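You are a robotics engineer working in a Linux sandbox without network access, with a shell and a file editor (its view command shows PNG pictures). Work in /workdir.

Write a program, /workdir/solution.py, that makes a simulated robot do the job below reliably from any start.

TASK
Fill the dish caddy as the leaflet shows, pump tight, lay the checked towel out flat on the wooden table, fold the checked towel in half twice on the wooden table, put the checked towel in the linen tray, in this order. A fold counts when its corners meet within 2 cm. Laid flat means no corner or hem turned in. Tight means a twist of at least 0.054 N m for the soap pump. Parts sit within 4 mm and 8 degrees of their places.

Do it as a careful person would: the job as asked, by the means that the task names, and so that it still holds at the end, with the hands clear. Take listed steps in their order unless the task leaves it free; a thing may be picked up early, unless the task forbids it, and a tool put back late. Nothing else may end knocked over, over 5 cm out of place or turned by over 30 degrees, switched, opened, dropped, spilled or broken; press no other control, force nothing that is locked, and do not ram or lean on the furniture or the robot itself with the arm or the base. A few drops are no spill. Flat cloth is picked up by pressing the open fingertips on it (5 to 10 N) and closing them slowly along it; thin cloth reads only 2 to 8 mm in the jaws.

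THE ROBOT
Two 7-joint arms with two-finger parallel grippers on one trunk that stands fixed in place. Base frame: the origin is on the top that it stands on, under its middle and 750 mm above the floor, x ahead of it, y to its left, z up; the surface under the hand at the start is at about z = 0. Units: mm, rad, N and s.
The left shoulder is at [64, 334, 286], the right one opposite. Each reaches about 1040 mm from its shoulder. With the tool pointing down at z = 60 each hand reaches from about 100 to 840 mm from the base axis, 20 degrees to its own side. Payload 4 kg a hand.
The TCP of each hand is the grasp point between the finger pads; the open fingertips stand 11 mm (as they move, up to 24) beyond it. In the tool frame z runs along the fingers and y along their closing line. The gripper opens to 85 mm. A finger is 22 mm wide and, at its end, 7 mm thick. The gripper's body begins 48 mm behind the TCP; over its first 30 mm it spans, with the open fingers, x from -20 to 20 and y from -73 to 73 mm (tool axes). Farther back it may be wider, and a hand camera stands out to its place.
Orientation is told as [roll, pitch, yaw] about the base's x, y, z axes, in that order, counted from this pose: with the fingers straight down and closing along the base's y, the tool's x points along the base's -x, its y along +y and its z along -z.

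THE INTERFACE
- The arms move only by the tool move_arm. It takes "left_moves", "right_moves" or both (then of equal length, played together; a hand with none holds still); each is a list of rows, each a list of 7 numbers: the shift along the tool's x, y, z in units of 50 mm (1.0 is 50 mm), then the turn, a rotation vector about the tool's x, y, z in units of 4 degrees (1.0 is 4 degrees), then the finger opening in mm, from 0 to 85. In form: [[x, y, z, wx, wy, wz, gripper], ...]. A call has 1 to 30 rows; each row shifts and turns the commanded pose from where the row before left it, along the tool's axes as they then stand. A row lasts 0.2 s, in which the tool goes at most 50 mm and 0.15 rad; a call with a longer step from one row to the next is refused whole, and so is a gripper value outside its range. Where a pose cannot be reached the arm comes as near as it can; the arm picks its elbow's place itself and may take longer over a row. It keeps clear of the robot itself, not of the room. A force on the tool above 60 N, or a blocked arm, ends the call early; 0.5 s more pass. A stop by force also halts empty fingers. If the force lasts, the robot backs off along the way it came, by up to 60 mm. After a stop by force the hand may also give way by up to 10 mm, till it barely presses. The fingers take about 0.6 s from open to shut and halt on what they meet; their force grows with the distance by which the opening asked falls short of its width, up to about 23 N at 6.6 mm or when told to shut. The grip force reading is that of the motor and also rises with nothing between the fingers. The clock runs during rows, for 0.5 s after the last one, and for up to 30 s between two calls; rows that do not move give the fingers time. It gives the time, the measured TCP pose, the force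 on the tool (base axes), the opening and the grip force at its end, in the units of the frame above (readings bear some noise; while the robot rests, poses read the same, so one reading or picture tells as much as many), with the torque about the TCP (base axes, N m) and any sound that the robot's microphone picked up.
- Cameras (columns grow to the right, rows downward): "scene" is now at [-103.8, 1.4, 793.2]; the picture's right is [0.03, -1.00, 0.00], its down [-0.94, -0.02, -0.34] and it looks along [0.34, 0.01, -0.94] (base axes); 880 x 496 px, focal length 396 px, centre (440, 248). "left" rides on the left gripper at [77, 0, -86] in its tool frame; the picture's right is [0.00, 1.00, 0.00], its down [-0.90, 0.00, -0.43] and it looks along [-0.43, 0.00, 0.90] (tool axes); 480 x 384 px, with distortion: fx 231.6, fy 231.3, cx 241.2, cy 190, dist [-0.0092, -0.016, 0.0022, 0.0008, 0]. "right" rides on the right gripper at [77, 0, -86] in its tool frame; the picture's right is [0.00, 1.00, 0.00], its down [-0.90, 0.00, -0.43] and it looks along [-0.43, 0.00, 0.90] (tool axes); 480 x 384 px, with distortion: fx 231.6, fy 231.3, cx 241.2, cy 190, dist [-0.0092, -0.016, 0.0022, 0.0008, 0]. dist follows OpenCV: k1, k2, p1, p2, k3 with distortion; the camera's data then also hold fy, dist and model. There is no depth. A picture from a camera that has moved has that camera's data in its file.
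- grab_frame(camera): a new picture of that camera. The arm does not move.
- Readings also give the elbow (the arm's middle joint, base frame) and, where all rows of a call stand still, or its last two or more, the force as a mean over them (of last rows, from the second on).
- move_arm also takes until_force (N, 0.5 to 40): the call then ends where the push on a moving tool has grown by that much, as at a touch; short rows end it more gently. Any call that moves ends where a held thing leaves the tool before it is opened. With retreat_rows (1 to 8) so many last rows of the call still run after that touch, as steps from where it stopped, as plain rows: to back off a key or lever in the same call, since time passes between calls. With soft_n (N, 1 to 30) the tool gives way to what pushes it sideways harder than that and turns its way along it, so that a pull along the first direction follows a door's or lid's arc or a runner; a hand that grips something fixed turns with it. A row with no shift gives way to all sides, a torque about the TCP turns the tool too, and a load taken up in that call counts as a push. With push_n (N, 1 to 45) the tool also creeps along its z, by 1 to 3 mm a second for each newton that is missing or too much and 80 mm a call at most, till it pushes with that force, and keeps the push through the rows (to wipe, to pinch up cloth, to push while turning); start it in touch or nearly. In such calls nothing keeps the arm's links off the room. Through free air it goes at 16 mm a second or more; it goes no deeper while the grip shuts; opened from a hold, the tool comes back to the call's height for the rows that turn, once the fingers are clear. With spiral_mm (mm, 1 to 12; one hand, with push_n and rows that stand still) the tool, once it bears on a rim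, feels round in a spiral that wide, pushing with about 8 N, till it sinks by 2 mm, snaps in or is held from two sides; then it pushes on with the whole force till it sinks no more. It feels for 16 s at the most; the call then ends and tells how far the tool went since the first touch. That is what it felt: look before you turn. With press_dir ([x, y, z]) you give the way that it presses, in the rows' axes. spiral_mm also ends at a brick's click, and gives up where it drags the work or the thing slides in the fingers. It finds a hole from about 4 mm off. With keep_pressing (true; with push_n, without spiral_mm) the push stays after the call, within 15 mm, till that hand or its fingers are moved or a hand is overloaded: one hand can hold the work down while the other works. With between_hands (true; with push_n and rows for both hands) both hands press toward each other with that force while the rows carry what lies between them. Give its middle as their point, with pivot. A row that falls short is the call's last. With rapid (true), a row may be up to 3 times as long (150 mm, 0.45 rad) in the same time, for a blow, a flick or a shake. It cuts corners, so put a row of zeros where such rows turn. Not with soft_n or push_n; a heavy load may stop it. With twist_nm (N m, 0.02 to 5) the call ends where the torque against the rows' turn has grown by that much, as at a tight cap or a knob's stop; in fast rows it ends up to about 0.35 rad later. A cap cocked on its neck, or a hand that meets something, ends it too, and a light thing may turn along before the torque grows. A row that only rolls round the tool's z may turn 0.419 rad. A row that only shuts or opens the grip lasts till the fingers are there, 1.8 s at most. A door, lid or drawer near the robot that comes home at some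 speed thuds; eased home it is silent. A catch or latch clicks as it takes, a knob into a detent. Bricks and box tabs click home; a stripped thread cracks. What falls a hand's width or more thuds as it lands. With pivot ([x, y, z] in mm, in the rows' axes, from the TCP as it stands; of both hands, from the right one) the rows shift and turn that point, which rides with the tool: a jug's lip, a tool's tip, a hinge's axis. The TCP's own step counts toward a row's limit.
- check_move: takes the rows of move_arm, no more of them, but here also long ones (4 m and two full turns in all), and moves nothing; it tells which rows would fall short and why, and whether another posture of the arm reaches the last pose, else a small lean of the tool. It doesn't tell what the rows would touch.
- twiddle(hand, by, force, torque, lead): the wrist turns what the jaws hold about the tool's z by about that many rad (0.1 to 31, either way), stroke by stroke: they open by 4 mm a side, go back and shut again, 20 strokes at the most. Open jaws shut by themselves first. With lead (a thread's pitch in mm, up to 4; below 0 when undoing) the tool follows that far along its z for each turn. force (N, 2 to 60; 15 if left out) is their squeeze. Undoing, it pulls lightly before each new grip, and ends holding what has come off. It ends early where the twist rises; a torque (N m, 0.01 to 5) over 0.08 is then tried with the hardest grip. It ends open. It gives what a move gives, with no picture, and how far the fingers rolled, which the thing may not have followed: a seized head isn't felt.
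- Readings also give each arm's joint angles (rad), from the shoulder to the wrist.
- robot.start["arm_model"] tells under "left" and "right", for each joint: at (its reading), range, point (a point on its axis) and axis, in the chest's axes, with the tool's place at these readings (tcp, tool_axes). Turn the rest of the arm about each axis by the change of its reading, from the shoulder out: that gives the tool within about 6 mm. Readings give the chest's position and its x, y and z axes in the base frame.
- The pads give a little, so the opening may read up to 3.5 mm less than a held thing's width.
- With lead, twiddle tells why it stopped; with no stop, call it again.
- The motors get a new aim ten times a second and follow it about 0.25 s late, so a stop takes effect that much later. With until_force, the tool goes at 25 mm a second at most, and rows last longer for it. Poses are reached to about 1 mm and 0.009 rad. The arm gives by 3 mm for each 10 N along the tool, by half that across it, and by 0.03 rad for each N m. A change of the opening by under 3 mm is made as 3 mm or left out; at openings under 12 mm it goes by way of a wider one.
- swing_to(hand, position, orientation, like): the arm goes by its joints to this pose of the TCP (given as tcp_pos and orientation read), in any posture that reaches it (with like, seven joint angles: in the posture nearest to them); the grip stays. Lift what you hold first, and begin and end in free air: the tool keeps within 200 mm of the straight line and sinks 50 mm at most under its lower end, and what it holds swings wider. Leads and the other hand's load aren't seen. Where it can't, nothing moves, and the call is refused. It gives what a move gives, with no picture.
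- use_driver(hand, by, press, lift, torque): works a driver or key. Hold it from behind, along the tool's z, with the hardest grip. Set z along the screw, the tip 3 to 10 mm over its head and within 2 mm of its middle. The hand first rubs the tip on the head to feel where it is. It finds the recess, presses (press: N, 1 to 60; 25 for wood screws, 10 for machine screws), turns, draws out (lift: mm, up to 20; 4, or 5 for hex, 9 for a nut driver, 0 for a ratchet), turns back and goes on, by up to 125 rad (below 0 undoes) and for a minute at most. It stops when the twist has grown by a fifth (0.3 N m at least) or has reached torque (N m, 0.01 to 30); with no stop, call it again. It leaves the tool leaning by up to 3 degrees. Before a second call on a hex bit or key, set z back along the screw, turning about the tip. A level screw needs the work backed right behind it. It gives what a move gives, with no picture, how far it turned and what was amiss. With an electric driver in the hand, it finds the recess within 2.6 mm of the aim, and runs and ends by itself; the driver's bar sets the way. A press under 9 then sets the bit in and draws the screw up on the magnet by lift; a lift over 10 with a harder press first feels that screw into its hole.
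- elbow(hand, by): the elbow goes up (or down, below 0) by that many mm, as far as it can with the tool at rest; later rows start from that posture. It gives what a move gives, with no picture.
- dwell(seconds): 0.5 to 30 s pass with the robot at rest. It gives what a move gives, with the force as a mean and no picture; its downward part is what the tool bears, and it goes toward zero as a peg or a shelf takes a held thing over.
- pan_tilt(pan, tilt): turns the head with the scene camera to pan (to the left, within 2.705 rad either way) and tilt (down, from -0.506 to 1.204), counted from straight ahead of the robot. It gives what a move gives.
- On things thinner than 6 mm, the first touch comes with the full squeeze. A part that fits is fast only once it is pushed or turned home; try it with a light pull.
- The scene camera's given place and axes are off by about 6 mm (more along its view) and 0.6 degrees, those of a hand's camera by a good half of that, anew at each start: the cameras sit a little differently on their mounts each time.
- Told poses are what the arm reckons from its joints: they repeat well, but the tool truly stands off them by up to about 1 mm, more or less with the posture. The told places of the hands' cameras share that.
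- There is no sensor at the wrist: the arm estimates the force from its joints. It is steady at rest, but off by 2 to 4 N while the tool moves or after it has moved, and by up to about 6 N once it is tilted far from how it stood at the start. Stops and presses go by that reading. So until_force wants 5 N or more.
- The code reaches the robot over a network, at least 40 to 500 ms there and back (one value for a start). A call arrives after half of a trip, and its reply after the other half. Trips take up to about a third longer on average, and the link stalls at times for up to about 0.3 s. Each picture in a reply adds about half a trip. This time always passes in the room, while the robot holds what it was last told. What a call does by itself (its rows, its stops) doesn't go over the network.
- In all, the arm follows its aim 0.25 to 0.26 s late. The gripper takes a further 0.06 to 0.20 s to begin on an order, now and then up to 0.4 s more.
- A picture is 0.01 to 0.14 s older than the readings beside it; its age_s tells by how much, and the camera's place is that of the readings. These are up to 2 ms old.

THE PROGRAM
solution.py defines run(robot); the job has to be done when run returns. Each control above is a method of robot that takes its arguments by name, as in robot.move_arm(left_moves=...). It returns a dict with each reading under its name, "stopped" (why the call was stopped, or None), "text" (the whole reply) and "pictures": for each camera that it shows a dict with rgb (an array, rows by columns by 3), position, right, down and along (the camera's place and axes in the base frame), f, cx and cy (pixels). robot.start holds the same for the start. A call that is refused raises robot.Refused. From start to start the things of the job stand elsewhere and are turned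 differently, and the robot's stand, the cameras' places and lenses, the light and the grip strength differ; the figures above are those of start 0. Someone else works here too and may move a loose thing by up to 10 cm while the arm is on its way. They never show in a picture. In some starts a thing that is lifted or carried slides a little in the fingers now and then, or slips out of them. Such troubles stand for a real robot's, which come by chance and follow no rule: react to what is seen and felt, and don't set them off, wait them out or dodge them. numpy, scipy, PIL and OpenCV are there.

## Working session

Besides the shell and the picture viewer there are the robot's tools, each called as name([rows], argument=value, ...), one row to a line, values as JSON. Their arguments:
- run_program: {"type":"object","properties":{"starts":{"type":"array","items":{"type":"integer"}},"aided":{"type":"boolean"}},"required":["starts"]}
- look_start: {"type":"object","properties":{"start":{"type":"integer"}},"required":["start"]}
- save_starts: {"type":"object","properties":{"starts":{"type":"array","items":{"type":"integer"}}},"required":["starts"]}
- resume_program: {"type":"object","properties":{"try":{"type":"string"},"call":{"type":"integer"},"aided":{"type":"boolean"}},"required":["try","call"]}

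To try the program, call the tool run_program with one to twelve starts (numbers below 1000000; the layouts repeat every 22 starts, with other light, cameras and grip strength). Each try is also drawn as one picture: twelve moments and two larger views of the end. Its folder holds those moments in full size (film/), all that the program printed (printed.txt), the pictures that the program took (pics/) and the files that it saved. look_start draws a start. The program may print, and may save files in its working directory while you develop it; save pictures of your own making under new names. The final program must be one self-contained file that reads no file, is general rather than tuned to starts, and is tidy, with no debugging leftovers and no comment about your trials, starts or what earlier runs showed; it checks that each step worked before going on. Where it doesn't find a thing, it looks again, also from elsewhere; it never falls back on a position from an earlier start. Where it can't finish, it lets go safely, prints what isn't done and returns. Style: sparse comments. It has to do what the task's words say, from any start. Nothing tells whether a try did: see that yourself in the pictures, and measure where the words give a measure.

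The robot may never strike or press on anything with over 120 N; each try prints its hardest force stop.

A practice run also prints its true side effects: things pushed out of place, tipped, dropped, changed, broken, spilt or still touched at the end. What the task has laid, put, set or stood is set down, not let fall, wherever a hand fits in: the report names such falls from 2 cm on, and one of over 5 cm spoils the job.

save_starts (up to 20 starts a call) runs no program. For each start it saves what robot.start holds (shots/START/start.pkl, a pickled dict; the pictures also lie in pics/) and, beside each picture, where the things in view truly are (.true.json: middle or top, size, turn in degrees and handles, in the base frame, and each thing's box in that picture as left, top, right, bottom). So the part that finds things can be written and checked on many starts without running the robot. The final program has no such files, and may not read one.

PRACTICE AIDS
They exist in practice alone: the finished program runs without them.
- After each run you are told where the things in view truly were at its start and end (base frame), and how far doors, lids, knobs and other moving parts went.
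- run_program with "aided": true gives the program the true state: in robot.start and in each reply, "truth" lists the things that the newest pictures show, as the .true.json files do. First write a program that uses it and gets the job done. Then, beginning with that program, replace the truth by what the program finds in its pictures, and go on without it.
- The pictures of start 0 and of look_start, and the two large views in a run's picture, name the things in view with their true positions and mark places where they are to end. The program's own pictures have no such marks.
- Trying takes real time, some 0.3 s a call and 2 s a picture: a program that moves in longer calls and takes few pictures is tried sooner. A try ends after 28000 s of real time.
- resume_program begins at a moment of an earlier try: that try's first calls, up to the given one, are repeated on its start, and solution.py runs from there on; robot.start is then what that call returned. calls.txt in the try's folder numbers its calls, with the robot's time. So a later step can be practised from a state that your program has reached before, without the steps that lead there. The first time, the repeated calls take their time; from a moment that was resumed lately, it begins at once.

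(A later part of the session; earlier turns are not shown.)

View /workdir/out/a.png

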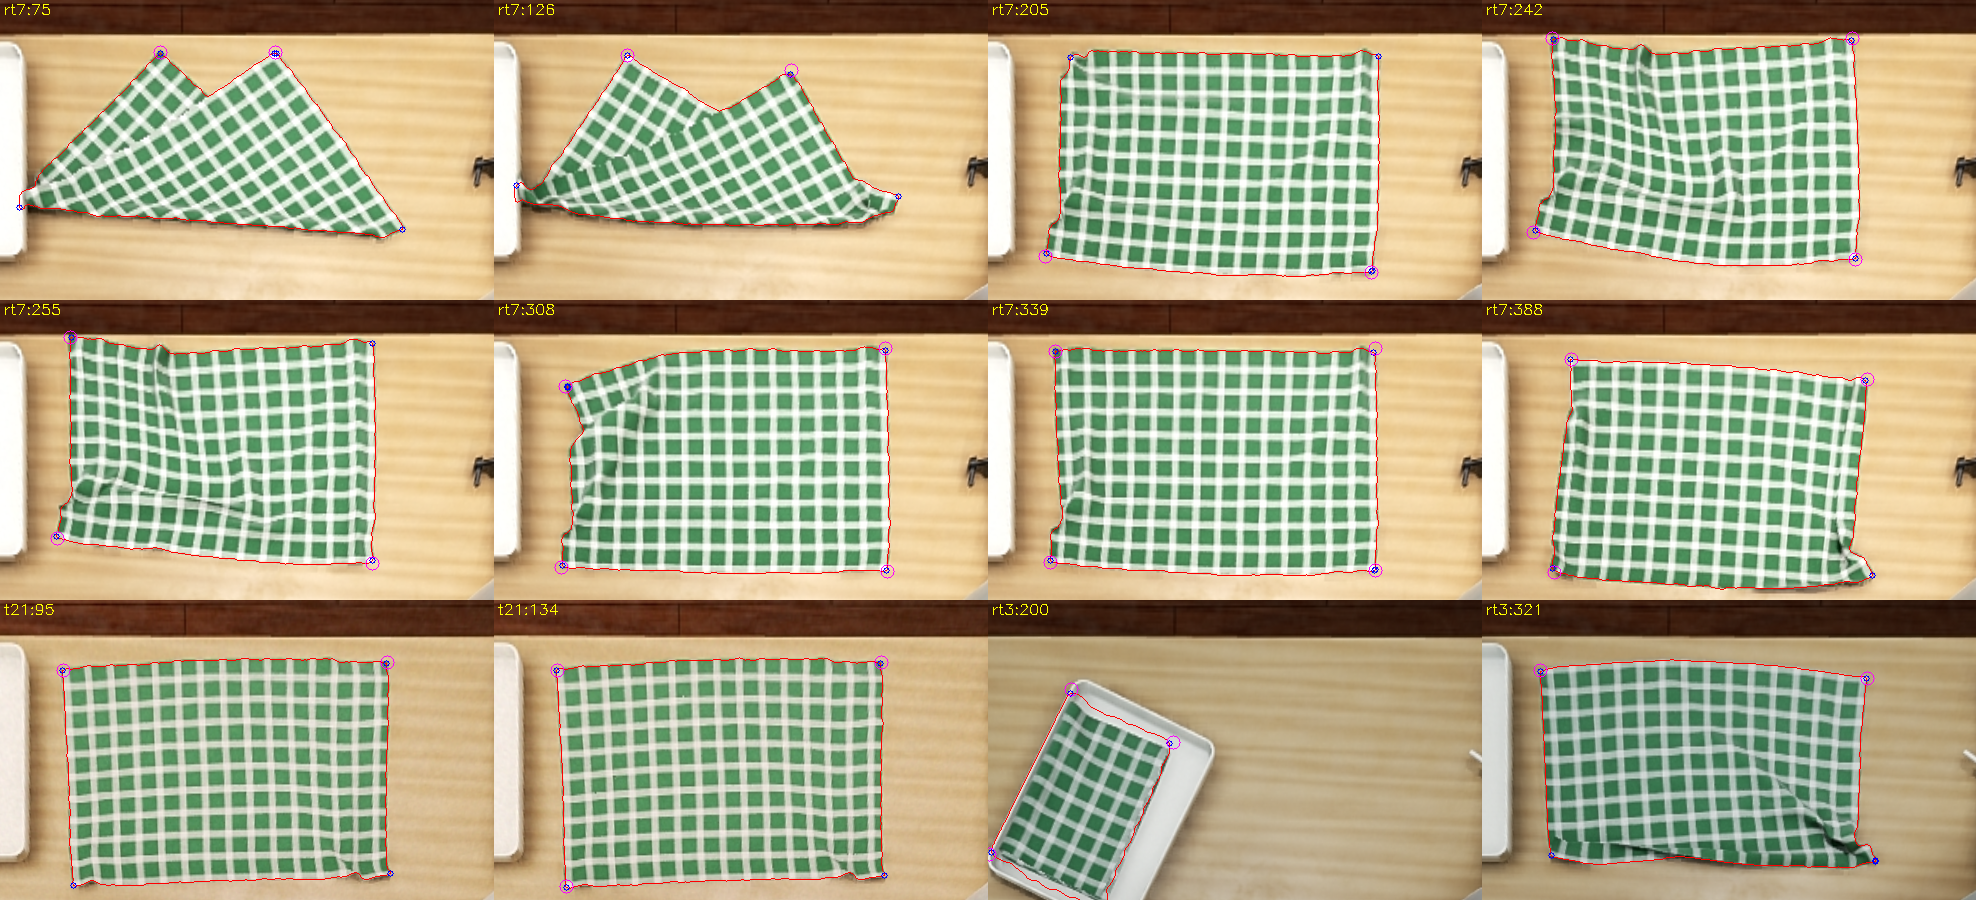

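```bash
cd /workdir; ls; ls dev; wc -l dev/core.py dev/shapes.py dev/parts.py dev/caddy.py dev/cloth.py dev/towel.py; cat dev/mk.sh dev/mkv.sh
```

```text
dev
log.txt
out
pics
runs
shots
solution.py
start0
base0.py
caddy.py
cat.py
cloth.py
cloth_v2.py
core.py
dbg.py
dbg2.py
e1.py
e10.py
e11.py
e12.py
e2.py
e3.py
e4.py
e5.py
e6.py
e7.py
e8.py
e9.py
exp_fold.py
exp_move.py
exp_screw.py
exp_survey.py
hc.py
last.sh
lg.sh
mk.sh
mkv.sh
mock.py
mont.py
parts.py
run_caddy.py
run_e.py
run_flat.py
run_x.py
seen.py
shapes.py
sheet.py
sm.py
sum.py
t1.py
t10.py
t11.py
t12.py
t13.py
t14.py
t15.py
t16.py
t17.py
t18.py
t19.py
t2.py
t20.py
t21.py
t22.py
t23.py
t24.py
t25.py
t26.py
t27.py
t3.py
t4.py
t5.py
t6.py
t7.py
t8.py
t9.py
tl.sh
top.py
towel.py
towel_old.py
towel_v2.py
towel_v3.py
towel_v4.py
tr.py
two.py
util.py
v.py
zoom.py
  367 dev/core.py
  267 dev/shapes.py
  186 dev/parts.py
  338 dev/caddy.py
  217 dev/cloth.py
  563 dev/towel.py
 1938 total
cd /workdir/dev; cat core.py shapes.py parts.py caddy.py "$@" > ../solution.py; python3 -m pyflakes ../solution.py 2>/dev/null | head; python3 -c "import ast;ast.parse(open('../solution.py').read())"
cd /workdir/dev; echo "$1" > v.py; shift; sh mk.sh cloth.py towel.py dbg.py dbg2.py run_x.py v.py "$@"
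```

```bash
cd /workdir; cat dev/core.py
```

```text
import collections
import contextlib
import functools
import itertools
import math

import cv2
import numpy as np
from scipy import ndimage, spatial
from scipy.spatial.transform import Rotation

UP = np.array([0.0, 0.0, 1.0])
POINTING_DOWN = np.diag([-1.0, 1.0, -1.0])
HANDS = ("left", "right")
OPEN = 85.0
WRIST = 309.0
LENS = np.array([77.0, 0.0, -86.0])


class Failed(Exception):
    """A step did not work."""


class Slipped(Failed):
    """A held thing left the fingers."""


class Moved(Failed):
    """A thing no longer lies as it was seen."""


# ---------------------------------------------------------------- geometry

def vec(*a):
    return np.array(a, float)


def norm(v):
    return float(np.linalg.norm(v))


def unit(v):
    return np.asarray(v, float) / max(norm(v), 1e-9)


def rot(v):
    return Rotation.from_rotvec(np.asarray(v, float)).as_matrix()


def rotvec(R):
    return Rotation.from_matrix(R).as_rotvec()


def rz(a):
    c, s = math.cos(a), math.sin(a)
    return np.array([[c, -s, 0], [s, c, 0], [0, 0, 1.0]])


def heading(v):
    return math.atan2(v[1], v[0])


def flat(a):
    return vec(math.cos(a), math.sin(a), 0)


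def wrap(a, period=2 * math.pi):
    return (a + period / 2) % period - period / 2


def at_height(p, z):
    return vec(p[0], p[1], z)


def level_grid(low, high, res, z):
    x, y = np.meshgrid(np.arange(low[0], high[0], res), np.arange(low[1], high[1], res), indexing="ij")
    return np.stack([x, y, np.full(x.shape, float(z))], -1)


def disc(radius):
    n = 2 * int(round(radius)) + 1
    return cv2.getStructuringElement(cv2.MORPH_ELLIPSE, (n, n))


def down(yaw=0.0, lean=0.0):
    """Tool axes: fingers down, their tips leaning by `lean` toward the heading `yaw`."""
    return rz(yaw) @ rot([0, -lean, 0]) @ POINTING_DOWN


def spin_between(A, B):
    rel = B @ A.T
    return math.atan2(rel[1, 0] - rel[0, 1], rel[0, 0] + rel[1, 1])


def blend(start, goal, fractions, laps=0):
    """Poses on the straight line, with `laps` more turns about the vertical, and the angle turned."""
    (p0, R0), (p1, R1) = start, goal
    spin = spin_between(R0, R1)
    rest = rotvec(rz(-spin) @ R1 @ R0.T)
    spin += laps * 2 * math.pi
    return [(p0 + (p1 - p0) * t, rz(spin * t) @ rot(rest * t) @ R0) for t in fractions], abs(spin) + norm(rest)


def eased(n):
    t = np.arange(1, n + 1) / n
    return t * t * (3 - 2 * t)


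# ---------------------------------------------------------------- the robot

def tip_length(width):
    """How far the fingertips stand beyond the TCP."""
    return 24 - 13 * ((width - 10) / 75) ** 2


def hand_blocks(width):
    """Convex pieces of fingers and palm in the tool frame, as (z, y from, y to, half x) sections."""
    e, g = tip_length(width), width / 2
    finger = [[(e, g, g + 7, 11), (e - 18, g, g + 13, 11), (e - 38, g, g + 15, 11)],
              [(e - 36, g + 1, g + 17, 14), (e - 50, g + 1, g + 23, 17), (e - 62, g + 1, g + 31, 18)],
              [(e - 52, g, g + 20, 19), (-80, 8, 48 + g * 0.6, 19), (-100, 8, 48 + g * 0.4, 19)]]
    blocks = [[(x, s * y, z) for z, a, b, half in part for y in (a, b) for x in (-half, half)]
              for part in finger for s in (-1, 1)]
    blocks.append([(x, y, z) for z, half in ((-48, 20), (-100, 36)) for y in (-32, 32) for x in (-half, half)])
    return [np.array(b, float) for b in blocks]


class Arm:
    """Kinematics of one arm."""

    def __init__(self, model, chest):
        self.zero = np.array(model["at"])
        self.limit = np.array(model["range"])
        self.point = np.array(model["point"]) + chest
        self.axis = np.array([unit(a) for a in model["axis"]])
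        self.tcp = np.array(model["tcp"]) + chest
        self.axes = np.array(model["tool_axes"]).T

    def forward(self, q):
        turns = Rotation.from_rotvec(self.axis * (q - self.zero)[:, None]).as_matrix()
        R, t, points, axes = np.eye(3), np.zeros(3), [], []
        for p, a, T in zip(self.point, self.axis, turns):
            points.append(R @ p + t)
            axes.append(R @ a)
            t = R @ (p - T @ p) + t
            R = R @ T
        return R @ self.tcp + t, R @ self.axes, np.array(points), np.array(axes)

    def follow(self, q, p, R, steps=8):
        """The joint angles nearest to q that reach the pose, and the miss in mm."""
        miss = 1e9
        for _ in range(steps):
            tp, tR, points, axes = self.forward(q)
            err = np.r_[p - tp, 300 * rotvec(R @ tR.T)]
            miss = norm(err)
            if miss < 0.5:
                break
            J = np.vstack([np.cross(axes, tp - points).T, 300 * axes.T])
            step = J.T @ np.linalg.solve(J @ J.T + 100 * np.eye(6), err)
            q = q + step * min(1, 0.5 / max(norm(step), 1e-9))
        return q, miss

    def margin(self, q):
        return float(np.min(np.minimum(q - self.limit[:, 0], self.limit[:, 1] - q)))

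    def solve(self, p, R):
        """The elbow-up posture for a pose and its margin to the joints' ends (below 0: out of reach)."""
        out = heading(p - WRIST * R[:, 2] - self.point[0])
        q = vec(out * np.sign(self.axis[0, 2]), 0.4, 0, 1.6, 0, 1.15, 0)
        _, tR, _, axes = self.forward(q)
        q[6] = spin_between(tR, R) * np.sign(axes[6, 2])
        q, miss = self.follow(q, p, R, 25)
        q = wrap(q)
        return q, min(self.margin(q), q[3] - 0.3) if miss < 2 else -1.0


class View:
    """A picture with its camera."""

    def __init__(self, picture):
        self.tool = None
        self.rgb = np.ascontiguousarray(picture["rgb"])
        self.h, self.w = self.rgb.shape[:2]
        self.pos = np.array(picture["position"], float)
        u, _, vt = np.linalg.svd(np.array([picture[k] for k in ("right", "down", "along")], float).T)
        self.R = u @ vt
        self.f = vec(picture["f"], picture.get("fy", picture["f"]))
        self.c = vec(picture["cx"], picture["cy"]) - 0.5
        self.dist = np.array(picture.get("dist", np.zeros(5)), float)
        self.told = self.pos, self.R
        self.free = np.ones((self.h, self.w), np.uint8)

    def mount(self, offset):
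        """Corrects the camera's place by a shift (mm) and a turn (mrad) in its own axes."""
        pos, R = self.told
        self.pos, self.R = pos + R @ offset[:3], R @ rot(offset[3:] / 1000)

    def mask_hand(self, p, R, width):
        self.tool = p, R
        for block in hand_blocks(width):
            hull = cv2.convexHull(np.clip(self.project(p + block @ R.T), -2000, 2000).astype(np.int32))
            cv2.fillConvexPoly(self.free, hull, 0)
        self.free = cv2.erode(self.free, disc(10))

    def sees(self, P):
        uv = self.project(P)
        u, v = np.rint(uv[..., 0]).astype(int), np.rint(uv[..., 1]).astype(int)
        inside = (u >= 2) & (u < self.w - 2) & (v >= 2) & (v < self.h - 2) & ((P - self.pos) @ self.R[:, 2] > 20)
        return inside & (self.free[np.clip(v, 0, self.h - 1), np.clip(u, 0, self.w - 1)] > 0)

    def distort(self, n):
        k1, k2, p1, p2, k3 = self.dist
        x, y = n[..., 0], n[..., 1]
        r2 = np.minimum(x * x + y * y, 2.2)
        k = 1 + r2 * (k1 + r2 * (k2 + r2 * k3))
        return np.stack([x * k + 2 * p1 * x * y + p2 * (r2 + 2 * x * x),
                         y * k + 2 * p2 * x * y + p1 * (r2 + 2 * y * y)], -1)

    def project(self, P):
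        c = (np.asarray(P, float) - self.pos) @ self.R
        return self.distort(c[..., :2] / np.maximum(c[..., 2:], 1.0)) * self.f + self.c

    def rays(self, uv):
        goal = (np.asarray(uv, float) - self.c) / self.f
        n = goal.copy()
        for _ in range(6):
            n += goal - self.distort(n)
        d = np.concatenate([n, np.ones(n.shape[:-1] + (1,))], -1) @ self.R.T
        return d / np.linalg.norm(d, axis=-1, keepdims=True)

    def on_plane(self, uv, z=0.0):
        d = self.rays(uv)
        return self.pos + d * (z - self.pos[2]) / np.minimum(d[..., 2:], -1e-3)


class Rig:
    """Moves the hands along poses and takes pictures."""

    def __init__(self, robot):
        self.robot = robot
        self.now = robot.start
        chest = np.array(robot.start["chest position"])
        self.arm = {h: Arm(robot.start["arm_model"][h], chest) for h in HANDS}
        self.grip = {h: OPEN if self.width(h) > 20 else 0.0 for h in HANDS}
        self.offset = {camera: np.zeros(6) for camera in HANDS + ("scene",)}

    def pos(self, hand):
        return np.array(self.now[hand + "_tcp_pos"], float)

    def axes(self, hand):
        return Rotation.from_euler("xyz", self.now[hand + "_orientation"]).as_matrix() @ POINTING_DOWN

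    def pose(self, hand):
        return self.pos(hand), self.axes(hand)

    def joints(self, hand):
        return np.array(self.now[hand + "_joint angles"], float)

    def width(self, hand):
        return self.now[hand + "_width"]

    def force(self, hand):
        return np.array(self.now[hand + "_wrist_force"], float)

    def call(self, name, **args):
        try:
            self.now = getattr(self.robot, name)(**args)
        except self.robot.Refused as why:
            raise Failed(f"{name} was refused: {why}")
        stopped = self.now["stopped"]
        if stopped and "left the tool" in stopped:
            raise Slipped(stopped)
        return stopped

    def look(self, camera):
        view = View(self.robot.grab_frame(camera=camera)["pictures"][camera])
        view.mount(self.offset[camera])
        if camera in HANDS:
            view.mask_hand(*self.pose(camera), self.width(camera))
        return view

    def trace(self, paths, grips=None, **options):
        """Sends each hand through its list of poses, one row each. Returns why it stopped, if it did."""
        rows = {}
        for hand, poses in paths.items():
            p0, R0 = self.pose(hand)
            rows[hand] = []
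            for i, (p, R) in enumerate(poses):
                grip = self.grip[hand] if grips is None else grips[i]
                row = *(R0.T @ (p - p0) / 50), *(rotvec(R0.T @ R) / math.radians(4)), grip
                rows[hand].append([float(x) for x in row])
                p0, R0 = p, R
            self.grip[hand] = rows[hand][-1][-1]
        for i in range(0, max(map(len, rows.values())), 30):
            stopped = self.call("move_arm", **{h + "_moves": r[i:i + 30] for h, r in rows.items()}, **options)
            if stopped:
                return stopped
        return None

    def route(self, hand, goal):
        """Which way round the wrist should turn: (margin to the joints' ends, laps, angle)."""
        arm, start, options = self.arm[hand], self.pose(hand), []
        for laps in (0, 1, -1):
            angle = blend(start, goal, [], laps)[1]
            if laps and (angle > 7.5 or options[0][0] >= 0):
                continue
            n = math.ceil(max(angle / 0.4, norm(goal[0] - start[0]) / 70, 1))
            q, worst = self.joints(hand), 0.0
            for p, R in blend(start, goal, np.arange(1, n + 1) / n, laps)[0]:
                q, miss = arm.follow(q, p, R)
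                worst = min(worst, arm.margin(q), 0 if miss < 3 else -1)
            options.append((worst, laps, angle))
        return max(options, key=lambda o: o[0] - 0.01 * o[2])

    def move(self, goals, step=45, ease=False, **options):
        """Straight lines to a pose for one hand or both. A stop that was not asked for is a failure."""
        if not goals:
            return None
        routes = {h: self.route(h, goal) for h, goal in goals.items()}
        rows = max(max(norm(goals[h][0] - self.pos(h)) / step, r[2] / 0.14) for h, r in routes.items())
        n = max(1, math.ceil(rows * (1.5 if ease else 1)))
        fractions = eased(n) if ease else np.arange(1, n + 1) / n
        stopped = self.trace({h: blend(self.pose(h), goal, fractions, routes[h][1])[0]
                              for h, goal in goals.items()}, **options)
        if options:
            return stopped
        if stopped:
            raise Failed(stopped)
        for hand, (p, R) in goals.items():
            if norm(self.pos(hand) - p) > 12 or norm(rotvec(self.axes(hand).T @ R)) > 0.12:
                raise Failed(f"the {hand} hand fell short of its goal")
        return None

    def shift(self, hands, by, **options):
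        return self.move({h: (self.pos(h) + by, self.axes(h)) for h in hands}, **options)

    def set_grip(self, hands, width):
        self.trace({h: [self.pose(h)] for h in hands}, [width])

    def raise_elbow(self, hand):
        best = self.arm[hand].forward(self.arm[hand].solve(*self.pose(hand))[0])[2][3]
        elbow = np.array(self.now[hand + "_elbow"])
        if norm(elbow - best) > 110 and best[2] > elbow[2] + 10:
            self.call("elbow", hand=hand, by=float(best[2] - elbow[2]))

    def fly(self, goals, height):
        """Up to a safe height, across, and down to the goals."""
        self.move({h: (at_height(self.pos(h), height), self.axes(h)) for h in goals if self.pos(h)[2] < height - 5})
        across = {h: (at_height(p, max(p[2], height)), R) for h, (p, R) in goals.items()}
        for hand, (p, R) in across.items():
            self.raise_elbow(hand)
            if self.route(hand, (p, R))[0] < -0.08:
                self.swing(hand, p, R)
        self.move(across)
        for hand in goals:
            self.raise_elbow(hand)
        if any(p[2] < height for p, _ in goals.values()):
            self.move(goals)

    def swing(self, hand, p, R):
        """Changes the arm's posture by its joints, well above the table."""
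        high = 330
        if self.pos(hand)[2] < high - 5:
            self.move({hand: (at_height(self.pos(hand), high), self.axes(hand))})
        p = at_height(p, max(p[2], high))
        self.call("swing_to", hand=hand, position=p.tolist(), like=self.arm[hand].solve(p, R)[0].tolist(),
                  orientation=Rotation.from_matrix(R @ POINTING_DOWN).as_euler("xyz").tolist())
```

```bash
cd /workdir; cat dev/cloth.py
```

```text
# ---------------------------------------------------------------- seeing the towel

LENGTH, BREADTH, CHECK = 492.0, 328.0, 33.0
SIZES = (LENGTH, BREADTH), (BREADTH, LENGTH / 2), (LENGTH / 2, BREADTH / 2)
DIAGONAL = math.hypot(LENGTH, BREADTH)


def tints(rgb, blur=0.8):
    """Log ratios that don't depend on brightness: green over red, and red over blue."""
    log = np.log(cv2.GaussianBlur(rgb.astype(np.float32), (0, 0), blur) + 8)
    return log[..., 1] - log[..., 0], log[..., 0] - log[..., 2]


def largest(mask):
    n, labels, stats, _ = cv2.connectedComponentsWithStats(mask.astype(np.uint8))
    return labels == 1 + np.argmax(stats[1:, cv2.CC_STAT_AREA]) if n > 1 else mask.astype(bool)


class Plan:
    """A picture laid onto a level plane: rows run along x, columns along y."""

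    def __init__(self, view, low, high, res, z):
        self.low, self.high, self.res, self.z = vec(*low[:2]), high, res, z
        self.points = level_grid(low, high, res, z)
        uv = view.project(self.points).astype(np.float32)
        self.rgb = cv2.remap(view.rgb, uv[..., 0], uv[..., 1], cv2.INTER_LINEAR)
        self.seen = view.sees(self.points)

    def sample(self, image, P):
        index = (np.asarray(P)[..., :2] - self.low) / self.res
        return ndimage.map_coordinates(image.astype(np.float32), np.moveaxis(index, -1, 0), order=1)

    def outline(self, mask):
        contours = cv2.findContours(mask.astype(np.uint8), cv2.RETR_EXTERNAL, cv2.CHAIN_APPROX_NONE)[0]
        c = max(contours, key=len)[:, 0]
        return self.points[c[:, 1], c[:, 0]]


class Corner:
    """A place to pinch: a tip, the way into the cloth and, at a true corner, its two hems."""

    def __init__(self, point, inward, hems=None, score=0.0):
        self.point, self.inward, self.hems, self.score = point, unit(inward), hems, score


def fit_line(points):
    middle = points.mean(0)
    _, s, vt = np.linalg.svd(points - middle, full_matrices=False)
    return middle, vt[0], s[1] / math.sqrt(len(points))


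def crossing(p, d, q, e):
    return p + d * np.linalg.lstsq(np.c_[d, -e], q - p, rcond=None)[0][0]


def sides(ring):
    return np.linalg.norm(ring - np.roll(ring, -1, 0), axis=1)


class Cloth(Plan):
    """The towel as it lies on the table."""

    def __init__(self, view, low, high, res=1.5, z=2.0):
        super().__init__(view, low, high, res, z)
        self.green, warm = tints(self.rgb)
        least = 0.3
        for _ in range(2):
            green = cv2.morphologyEx(((self.green > least) & self.seen).astype(np.uint8), cv2.MORPH_OPEN, disc(1))
            body = self.body = largest(cv2.morphologyEx(green, cv2.MORPH_CLOSE, disc(14 / res)))
            if body.sum() * res ** 2 < 1500:
                raise Failed("the towel is not in sight")
            least = min(np.percentile(self.green[body], 8) + 0.13, 0.3)
        away = ndimage.distance_transform_edt(~body) * res
        white = np.percentile(warm[body & self.seen], 90)
        wood = warm[(away > 14) & (away < 60) & self.seen & (warm > white + 0.15)]
        limit = white + 0.45 * ((np.median(wood) if wood.size else white + 0.6) - white)
        mask = (((warm < limit) | (green > 0)) & (away < 15) & self.seen).astype(np.uint8)
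        mask = cv2.morphologyEx(cv2.morphologyEx(mask, cv2.MORPH_CLOSE, disc(2)), cv2.MORPH_OPEN, disc(2))
        self.mask = ndimage.binary_fill_holes(largest(mask))
        self.area = self.mask.sum() * res ** 2
        self.edge = self.outline(self.mask)
        self.centre = self.points[self.mask].mean(0)
        self.corners = self.find_corners()

    def weave(self, point, a, b, size=62):
        """How well the checks run along a and b, undisturbed, in the square at point (0 to 1)."""
        t = np.arange(4, size, 2.0)
        P = point + t[:, None, None] * a + t[None, :, None] * b
        if self.sample(self.seen, P).mean() < 0.9:
            return 0.0
        patch = self.sample(self.green, P)
        patch = (patch - patch.mean()) / (np.linalg.norm(patch - patch.mean()) + 1e-6)
        period, phase = (g.reshape(-1, 1) for g in np.meshgrid(CHECK * vec(0.9, 1, 1.1, 1.2), np.arange(0, 1, 0.05)))
        stripes = np.clip((np.abs((t / period - phase) % 1 - 0.5) - 0.15) * 8 + 0.5, 0, 1)
        along_a, along_b = (stripes[np.argmax(stripes @ (m - m.mean()) / stripes.std(1))]
                            for m in (patch.mean(1), patch.mean(0)))
        model = np.outer(along_a, along_b)
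        return float(np.sum(patch * model) / (np.linalg.norm(model - model.mean()) + 1e-6))

    def uncovered(self, a, b, across):
        """How much of the strip beside the line from a to b shows checks that run along that line (up to 1)."""
        gx, gy = np.gradient(self.green)
        fourfold = (gx * gx + gy * gy) * np.exp(4j * (np.arctan2(gy, gx) - heading(b - a))) * self.mask
        strip = a + np.linspace(0.05, 0.85, 200)[:, None, None] * (b - a) + np.arange(14, 54, 2)[:, None] * across
        aligned, total = (self.sample(image, strip).reshape(8, -1).sum(1) for image in (fourfold.real, abs(fourfold)))
        return float(np.mean(aligned / (total + 1e-6)))

    def tips(self, span=30):
        """Indices of the outline's sharpest outward points."""
        k = int(span / self.res / 1.15)
        chord = (np.roll(self.edge, k, 0) + np.roll(self.edge, -k, 0)) / 2
        sharp = np.linalg.norm(chord - self.edge, axis=1) * (self.sample(self.mask, chord) > 0.5)
        peaks = (sharp == ndimage.maximum_filter1d(sharp, 2 * k, mode="wrap")) & (sharp > 0.35 * span)
        return np.flatnonzero(peaks)

    def find_corners(self):
        """The towel's own corners that lie flat and free: square, straight and true to the weave."""
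        found, steps = [], np.arange(1, int(70 / self.res))
        clear = cv2.erode(self.seen.astype(np.uint8), disc(3), borderValue=0)
        for i in self.tips():
            tip, lines = self.edge[i], []
            for way in (1, -1):
                side = self.edge[(i + way * steps) % len(self.edge)]
                r = np.linalg.norm(side - tip, axis=1)
                side = side[(r > 7) & (r < 52)]
                if len(side) > 12 and r.max() > 48 and self.sample(clear, side).mean() > 0.9:
                    middle, d, rms = fit_line(side)
                    lines.append((middle, d * np.sign(d @ (middle - tip)), rms))
            if len(lines) < 2:
                continue
            (p, a, rms_a), (q, b, rms_b) = lines
            point = crossing(p, a, q, b)
            if max(rms_a, rms_b) < 2.2 and abs(a @ b) < 0.34 and norm(point - tip) < 9:
                score = self.weave(point, a, b)
                if score > 0.68 and all(norm(point - c.point) > 20 for c in found):
                    found.append(Corner(point, a + b, (a, b), score))
        return found

    def tip_at(self, point):
        around = self.points[self.mask & (np.linalg.norm(self.points - point, axis=-1) < 45)]
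        return Corner(point, around.mean(0) - point)

    def extremity(self, way):
        return self.tip_at(self.edge[np.argmax(self.edge @ way)])

    def corner_near(self, point, reach):
        near = [c for c in self.corners if norm(c.point - point) < reach]
        return min(near, key=lambda c: norm(c.point - point), default=None)

    def long_hems(self):
        """Pairs of places between which a long hem seems to lie uncovered, the likeliest first."""
        tips = [self.tip_at(point) for point in self.edge[self.tips()] if not self.corner_near(point, 20)]
        pairs = [*itertools.combinations(self.corners + tips, 2),
                 *((corner, self.hem_from(corner, k)) for corner in self.corners for k in (0, 1))]
        found = []
        for a, b in pairs:
            span = b.point - a.point
            true = [max(hem @ unit(way) for hem in c.hems) for c, way in ((a, span), (b, -span)) if c.hems]
            if (350 if true else 400) < norm(span) < LENGTH + 20 and min(true, default=1) > 0.93:
                shown = max(self.uncovered(a.point, b.point, np.cross(unit(span), side * UP)) for side in (1, -1))
                if shown > 0.33:
                    found.append((shown + 0.3 * len(true) + norm(span) / LENGTH, a, b))
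        return [pair for _, *pair in sorted(found, key=lambda f: -f[0])]

    def hem_from(self, corner, k):
        """A place near the far end of the straight piece of outline that leaves a corner along one of its hems."""
        way, across = corner.hems[k], corner.hems[1 - k]
        start = np.argmin(np.linalg.norm(self.edge - corner.point, axis=1))
        walk = np.roll(self.edge, -start, 0) - corner.point
        walk = walk if walk[20] @ way > walk[-20] @ way else walk[::-1]
        end = 30
        while end < len(walk) // 2:
            middle, d, _ = fit_line(walk[:end])
            if np.abs(np.cross(walk[:end + 5] - middle, d)[:, 2]).max() > 7:
                break
            end += 5
        return Corner(corner.point + walk[end - 1] - 20 * way + 15 * across, across - way)

    def bounds(self, edge):
        """The least rectangle round an outline, as a ring of corners that begins with a long side."""
        ring = [at_height(p, self.z) for p in cv2.boxPoints(cv2.minAreaRect(edge[:, :2].astype(np.float32)))]
        return np.roll(ring, int(norm(ring[0] - ring[1]) < norm(ring[1] - ring[2])), 0)

    def rectangle(self, size, less, more=(13, 13), stray=8):
        """The ring of corners if the towel lies as a rectangle of this size, give or take so much."""
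        ring, lines = self.bounds(self.edge), []
        if np.abs(sides(ring)[:2] - size).max() > 70:
            return None
        for a, b in zip(ring, np.roll(ring, -1, 0)):
            along, off = (self.edge - a) @ unit(b - a), np.abs(np.cross(self.edge - a, unit(b - a))[:, 2])
            side = self.edge[(np.abs(along / norm(b - a) - 0.5) < 0.4) & (off < 45)]
            lines.append(fit_line(side if len(side) > 20 else np.array([a, b]))[:2])
        ring = np.array([crossing(*lines[i - 1], *lines[i]) for i in range(4)])
        polygon, excess = ring[:, :2].astype(np.float32), sides(ring) - np.tile(size, 2)
        off = [abs(cv2.pointPolygonTest(polygon, (float(x), float(y)), True)) for x, y, _ in self.edge[::2]]
        note('rect', size, excess, 'stray %.1f'%np.percentile(off, 98))
        fits = np.all((excess > -np.tile(less, 2)) & (excess < np.tile(more, 2)))
        return ring if fits and np.percentile(off, 98) < stray else None

    def flaws(self, points, reach=11):
        """Those of these places at which no corner lies flat."""
        return [p for p in points if not self.corner_near(p, reach)]

    def lies_folded_in(self, tray):
        edge = self.outline(self.body)
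        excess = sides(self.bounds(edge))[:2] - SIZES[2]
        note('in tray', np.abs(tray.own(edge)).max(0), excess)
        return np.all(np.abs(tray.own(edge)[:, :2]) < (156, 116)) and excess.min() > -35 and excess.max() < 16

    def has_moved(self, view):
        """Whether a newer picture shows green where there was none."""
        green = tints(Plan(view, self.low, self.high, self.res, self.z).rgb)[0] > 0.3
        before = cv2.dilate((self.green > 0.2).astype(np.uint8), disc(2)) > 0
        note('moved? %.3f'%(np.sum(green & ~before)/(green.sum()+1)))
        return np.sum(green & ~before) > 0.08 * green.sum() + 150
```

```bash
cd /workdir; sed -n 1,290p dev/towel.py
```

```text
# ---------------------------------------------------------------- the tray

TRAY = Shape([(np.vstack([lathe((18, 0), (18, 28), middle=c, sides=24) for c in frame((274, 194), (0, 0, 0))]), "plain")],
             spacing=8, cores=[np.array([vec(146, 106, 0) * flat(a) / np.abs(flat(a)).max() + 24 * UP
                                         for a in turns(360, 10)])])
RIM = vec(0, -113, 32)
LEVEL = (15, 15, 0.01, 0.01, 0.01, 80)


def reaching(arm, p, yaw, free=0.0):
    """Tool axes for a point: fingers down, leaning no more than it takes, toward yaw + free if that will do."""
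    out = heading(p - arm.point[0])
    leans = sorted(np.arange(-0.7, 1.3, 0.05), key=abs)
    for way, lean in [(yaw + free, a) for a in leans if abs(a) < 0.42] + [(out, a) for a in leans]:
        q, margin = arm.solve(p, down(way, lean) @ rz(way - out - math.pi))
        if margin > 0.06 and q[3] > 0.55:
            return down(way, lean) @ rz(way - yaw)
    raise Failed("a place is out of reach")


class Tray:
    """Finds the linen tray and slides it by its rim with the left hand."""

    def __init__(self, rig):
        self.rig, self.home, self.seen = rig, None, None

    def find(self):
        """Returns the scene picture that shows the tray."""
        rig = self.rig
        for y in (None, -60, 300):
            if y:
                rig.fly({"left": (vec(520, y, 330), reaching(rig.arm["left"], vec(520, y, 330), -2.5))}, 250)
            view = rig.look("scene")
            guesses = Evidence([view], (60, -350), (620, 560), TRAY.tones, 5, 32).guesses(
                TRAY, [(np.eye(3), turns(180, 4) - math.pi / 2, [0])], 3)
            self.seen = max((refine(guess, [view], spread=LEVEL) for guess in guesses), key=lambda t: t.score)
            if self.seen.score > SURE:
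                return view
        raise Failed("the linen tray was not found")

    def true_scene_camera(self):
        """Measures the tray with the right hand's camera, and corrects the scene camera's mount by it."""
        rig, view, views = self.rig, self.find(), []
        for yaw, slant in ((1.5, 0.3), (2.1, 0.4)):
            rig.fly({"right": eye(self.seen.p, yaw, 370, slant)}, 200)
            views.append(rig.look("right"))
        true = settle(self.seen.nudged, LEVEL, views, reaches=(16, 12, 8, 6, 4, 3, 2, 1.5))

        def place(x):
            rig.offset["scene"] = x
            view.mount(x)
            return true

        if true.score < SURE or settle(place, (6, 6, 8, 10, 10, 10), [view], reaches=(12, 9, 6, 4, 3, 2, 1.5)).score < SURE:
            rig.offset["scene"] = np.zeros(6)
            raise Failed("the linen tray is not where it was")

    def stands_at(self, goal):
        return norm(self.seen.p - goal.p) < 14 and norm(rotvec(self.seen.R.T @ goal.R)) < 0.1

    def from_rim(self, point):
        return abs(np.max(np.abs(self.seen.own(point)[:2]) - (153, 113)))

    def is_hindered(self, cloth, goal):
        """Whether the towel lies on the tray or in its way."""
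        way = blend((self.seen.p, self.seen.R), (goal.p, goal.R), np.linspace(0, 1, 6))[0]
        return room(cloth.edge + 10 * UP, [Thing(TRAY, *pose) for pose in way]) < -5

    def slide(self, goal):
        rig, hand = self.rig, "left"
        start, end = ((t.world(RIM), down(heading(-t.R[:, 0]))) for t in (self.seen, goal))
        rig.grip[hand] = 28.0
        rig.fly({hand: (start[0] + 45 * UP, start[1])}, 130)
        try:
            if rig.move({hand: start}, step=12, until_force=10):
                raise Failed("the fingers met something on the way to the tray's rim")
            rig.trace({hand: [start] * 5}, [20, 12, 0, 0, 0])
            if not 2 < rig.width(hand) < 7:
                raise Failed("the tray's rim is not between the fingers")
            self.home = self.home or self.seen
            rig.move({hand: (end[0] + 2 * UP, end[1])}, step=20, ease=True)
        finally:
            let_go(rig, [hand], 24)


# ---------------------------------------------------------------- holding cloth

SIDE = {"left": 1, "right": -1}
ABREAST = math.pi / 2
TIPS = 24.0
INSET, SWEEP = 24.0, 30.0
ROUNDS = 40
FLANK, OVERHANG = 7.0, {1: 18.0, 2: 28.0}
PATH = (-150, 150), (-60, 128), (15, 80), (55, 40), (72, 24)
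EXCESS = (13, 13), (15, 10), (15, 19)
Spot = collections.namedtuple("Spot", "point yaw inward", defaults=[np.zeros(3)])


def fingertips(arm, tip, yaw, free=0.0):
    """The pose that puts the shut fingertips at a point."""
    R = reaching(arm, tip + TIPS * UP, yaw, free)
    return tip - TIPS * R[:, 2], R


def wrist_room(arm, stops):
    """How far the wrist stays from the end of its turn through these (point, yaw)."""
    angles = np.array([yaw - heading(p - arm.point[0]) for p, yaw in stops])
    angles += angles[0] % (2 * math.pi) - angles[0]
    return min(angles.min(), 2 * math.pi - angles.max(), 0.45)


class Hold:
    """One hand or both that take the towel by their spots and carry it as one."""

    def __init__(self, rig, spots, ahead=()):
        self.rig, self.spots, self.free = rig, spots, 0.0
        self.bearing = heading(spots["left"].point - spots["right"].point) if len(spots) == 2 else 0.0
        self.measure([spot.point for spot in spots.values()])

        def merit(twist):
            facing = sum(math.cos(twist[hand]) * SIDE[hand] > 0.5 for hand in spots)
            room = [wrist_room(rig.arm[hand], [(self.place(hand, centre, bearing), twist[hand] + bearing)
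                                               for centre, bearing in [(self.centre, self.bearing), *ahead]])
                    for hand in spots]
            return sum(room) - 0.1 * facing - 10 * (facing == 2 and self.half < 135)

        self.twist = max(({hand: spots[hand].yaw - self.bearing + flip for hand, flip in zip(spots, flips)}
                          for flips in itertools.product((0, math.pi), repeat=len(spots))), key=merit)

    def measure(self, points=None):
        points = points or [self.rig.pos(hand) + TIPS * self.rig.axes(hand)[:, 2] for hand in self.spots]
        self.centre, self.half = np.mean(points, axis=0), norm((points[0] - points[-1])[:2]) / 2

    def place(self, hand, centre, bearing):
        return centre + SIDE[hand] * self.half * flat(bearing)

    def poses(self, centre, bearing):
        return {hand: fingertips(self.rig.arm[hand], self.place(hand, centre, bearing), self.twist[hand] + bearing,
                                 self.free) for hand in self.spots}

    def over_spots(self, z):
        return {hand: fingertips(self.rig.arm[hand], at_height(spot.point, z), self.twist[hand] + self.bearing)
                for hand, spot in self.spots.items()}

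    def stroke(self, widths, shifts, push):
        """Shuts or opens the fingers on the table; at a hem the hand goes along, so that the inner finger rests."""
        rig = self.rig
        rig.trace({hand: [(rig.pos(hand) + spot.inward * shift, rig.axes(hand)) for shift in shifts]
                   for hand, spot in self.spots.items()}, widths, push_n=push)

    def press(self, opening, push, z=6):
        self.rig.move(self.over_spots(z), step=25)
        self.stroke([opening] * 6, [0] * 6, push)

    def pinch(self, opening, push):
        """Presses the open fingertips on the cloth and closes them along it."""
        rig = self.rig
        self.press(opening, push)
        widths = [*np.linspace(opening, 0, round(opening / 7.5) + 1)[1:], 0, 0, 0, 0]
        self.stroke(widths, [0.45 * (opening - width) for width in [opening, opening, *widths[:-2]]], push)
        self.measure()
        self.carry([at_height(self.centre, 28)], step=12)
        if not all(1 < rig.width(hand) < 16 for hand in self.spots):
            note('  MISS', [rig.width(h) for h in self.spots])
            self.carry([at_height(self.centre, 8)], step=12)
            let_go(rig, self.spots)
            raise Failed("the pinch missed the cloth")

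    def slide(self, centre, bearing, push):
        """Presses on the cloth and takes it along over the table."""
        rig, turn = self.rig, bearing - self.bearing
        n = math.ceil((norm((centre - self.centre)[:2]) + abs(turn) * self.half) / 5)
        rig.trace({hand: [(rig.pos(hand) + at_height(self.place(hand, self.centre + t * (centre - self.centre),
                                                                self.bearing + t * turn) - spot.point, 0),
                           rz(t * turn) @ rig.axes(hand)) for t in np.arange(1, n + 1) / n]
                   for hand, spot in self.spots.items()}, push_n=push)

    def scoop(self, flank):
        """Takes all layers of an edge that stands out over the table: the outer fingers lift it from below."""
        rig, flanks = self.rig, dict.fromkeys(self.spots, flank)

        def pose(hand, out, z, tilt, width=OPEN):
            R = rot([0, tilt, 0]) @ down(self.twist[hand] + self.bearing)
            pad = vec(flanks[hand] + out, self.spots[hand].point[1], z)
            return pad - width / 2 * vec(math.cos(tilt), 0, -math.sin(tilt)) - tip_length(width) * R[:, 2], R

        def go(*place, step):
            rig.move({hand: pose(hand, *place) for hand in self.spots}, step=step)

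        go(40, 45, 0.3, step=30)
        go(28, -28, 0.4, step=20)
        go(10, -30, 0.6, step=8)
        for hand in self.spots:
            if not rig.move({hand: pose(hand, -12, -30, 0.6)}, step=2, until_force=5):
                raise Failed("the table's edge was not felt")
            flanks[hand] += (rig.pos(hand) - pose(hand, 0, -30, 0.6)[0])[0]
        note('flanks', flanks)
        go(3, -30, 0.6, step=5)
        go(3, 4, 0.45, step=5)
        widths = [*np.linspace(OPEN, 0, 12)[1:], 0, 0, 0]
        rig.trace({hand: [pose(hand, 3, 4, 0.45, w) for w in [OPEN, *widths[:-1]]] for hand in self.spots}, widths)
        self.measure()
        self.free = math.pi / 2
        self.carry([self.centre + (-20, 0, 40)], step=10)
        if not all(1 < rig.width(hand) < 20 for hand in self.spots):
            self.carry([at_height(self.centre, 14)], step=12)
            let_go(rig, self.spots)
            raise Failed("the fingers missed the cloth")

    def carry(self, points, bearing=None, step=35):
        """Takes the middle between the fingertips through these points. A turn is made on the way to the first."""
        rig, bearing = self.rig, self.bearing if bearing is None else bearing
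        paths = {hand: [rig.pose(hand)] for hand in self.spots}
        for centre in points:
            goals, turn = self.poses(centre, bearing), bearing - self.bearing
            angle = max(blend(paths[hand][-1], goal, [])[1] for hand, goal in goals.items())
            n = math.ceil(max((norm(centre - self.centre) + abs(turn) * self.half) / step, angle / 0.09, 1))
            for hand, goal in goals.items():
                fractions = np.arange(1, n + 1) / n
                for t, (p, R) in zip(fractions, blend(paths[hand][-1], goal, fractions)[0]):
                    bulge = flat(self.bearing + t * turn) - (1 - t) * flat(self.bearing) - t * flat(bearing)
                    paths[hand].append((p + SIDE[hand] * self.half * bulge, R))
            self.centre, self.bearing = centre, bearing
        stopped = rig.trace({hand: path[1:] for hand, path in paths.items()})
        if stopped or any(norm(rig.pos(hand) - path[-1][0]) > 15 for hand, path in paths.items()):
            raise Failed(stopped or "a hand fell short of its goal")

    def stretch(self):
        """Moves the hands apart till the cloth between them is taut."""
        self.half = DIAGONAL / 2 - 20
        self.rig.move(self.poses(self.centre, self.bearing), step=4, until_force=6)
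        self.measure()
        self.half -= 5

    def wipe_off(self, way):
        """Lets go while moving on, so that the edge which stands in the fingers falls forward."""
        rig = self.rig
        with contextlib.suppress(Slipped):
            rig.trace({hand: [(rig.pos(hand) + shift * way, rig.axes(hand)) for shift in (0, 0, 5, 10, 15, 20, 30, 40, 50)]
                       for hand in self.spots}, [13, 20, 30, 40, 40, 40, 40, 40, 40])
        let_go(rig, self.spots)

    def smooth_out(self):
        """Lets go while pressing, so that the outer fingers stroke the pinched corners flat."""
        self.stroke([0] * 4, [0] * 4, 8)
        with contextlib.suppress(Slipped):
            self.stroke([*np.linspace(13, 56, 7), 56, 56], -np.linspace(0, SWEEP, 9), 8)
        let_go(self.rig, self.spots, 56)


def let_go(rig, hands, opening=40):
    with contextlib.suppress(Slipped):
        if any(rig.grip[hand] < opening for hand in hands):
            rig.trace({hand: [rig.pose(hand)] * 4 for hand in hands}, [15, opening, opening, opening])
    rig.grip.update({hand: opening for hand in hands})
    with contextlib.suppress(Slipped):
        rig.shift([hand for hand in hands if rig.pos(hand)[2] < 200], 70 * UP, step=25)


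# ---------------------------------------------------------------- the towel's steps

class Towel:
    """Lays the towel out, folds it twice and puts it in the tray."""

    def __init__(self, rig, middle):
        self.rig, self.middle, self.tray = rig, middle, Tray(rig)
        self.aside = Thing(TRAY, (385, middle + 415, 0))
        self.brink = self.last = self.folds = None
        self.touches = self.hangs = self.misses = 0
        self.random = np.random.default_rng(0)

    def park(self, hands=HANDS):
        self.rig.fly({hand: (vec(370, self.middle + SIDE[hand] * 460, 290), down(-SIDE[hand] * 1.57))
                      for hand in hands}, 150)

    def see(self, view=None):
        return Cloth(view or self.rig.look("scene"), (100, self.middle - 390), (self.brink + 60, self.middle + 400))

    def find_brink(self):
        """Where the table ends, far from the robot."""
        self.park()
        plan = Plan(self.rig.look("scene"), (450, self.middle - 250), (700, self.middle + 250), 2, 0)
        fall = np.diff(cv2.GaussianBlur(plan.rgb, (0, 0), 1).mean(2), axis=0)
        self.brink = float(plan.points[np.argmin(np.median(fall, axis=1)), 0, 0]) - 6

    def can_pinch(self, hand, point):
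        return (190 < norm(at_height(point - self.rig.arm[hand].point[0], 0)) < 710 and norm(point[:2]) > 130 and
                point[0] < self.brink - 6 and point[1] > self.middle - 375 and self.tray.from_rim(point) > 36)
```

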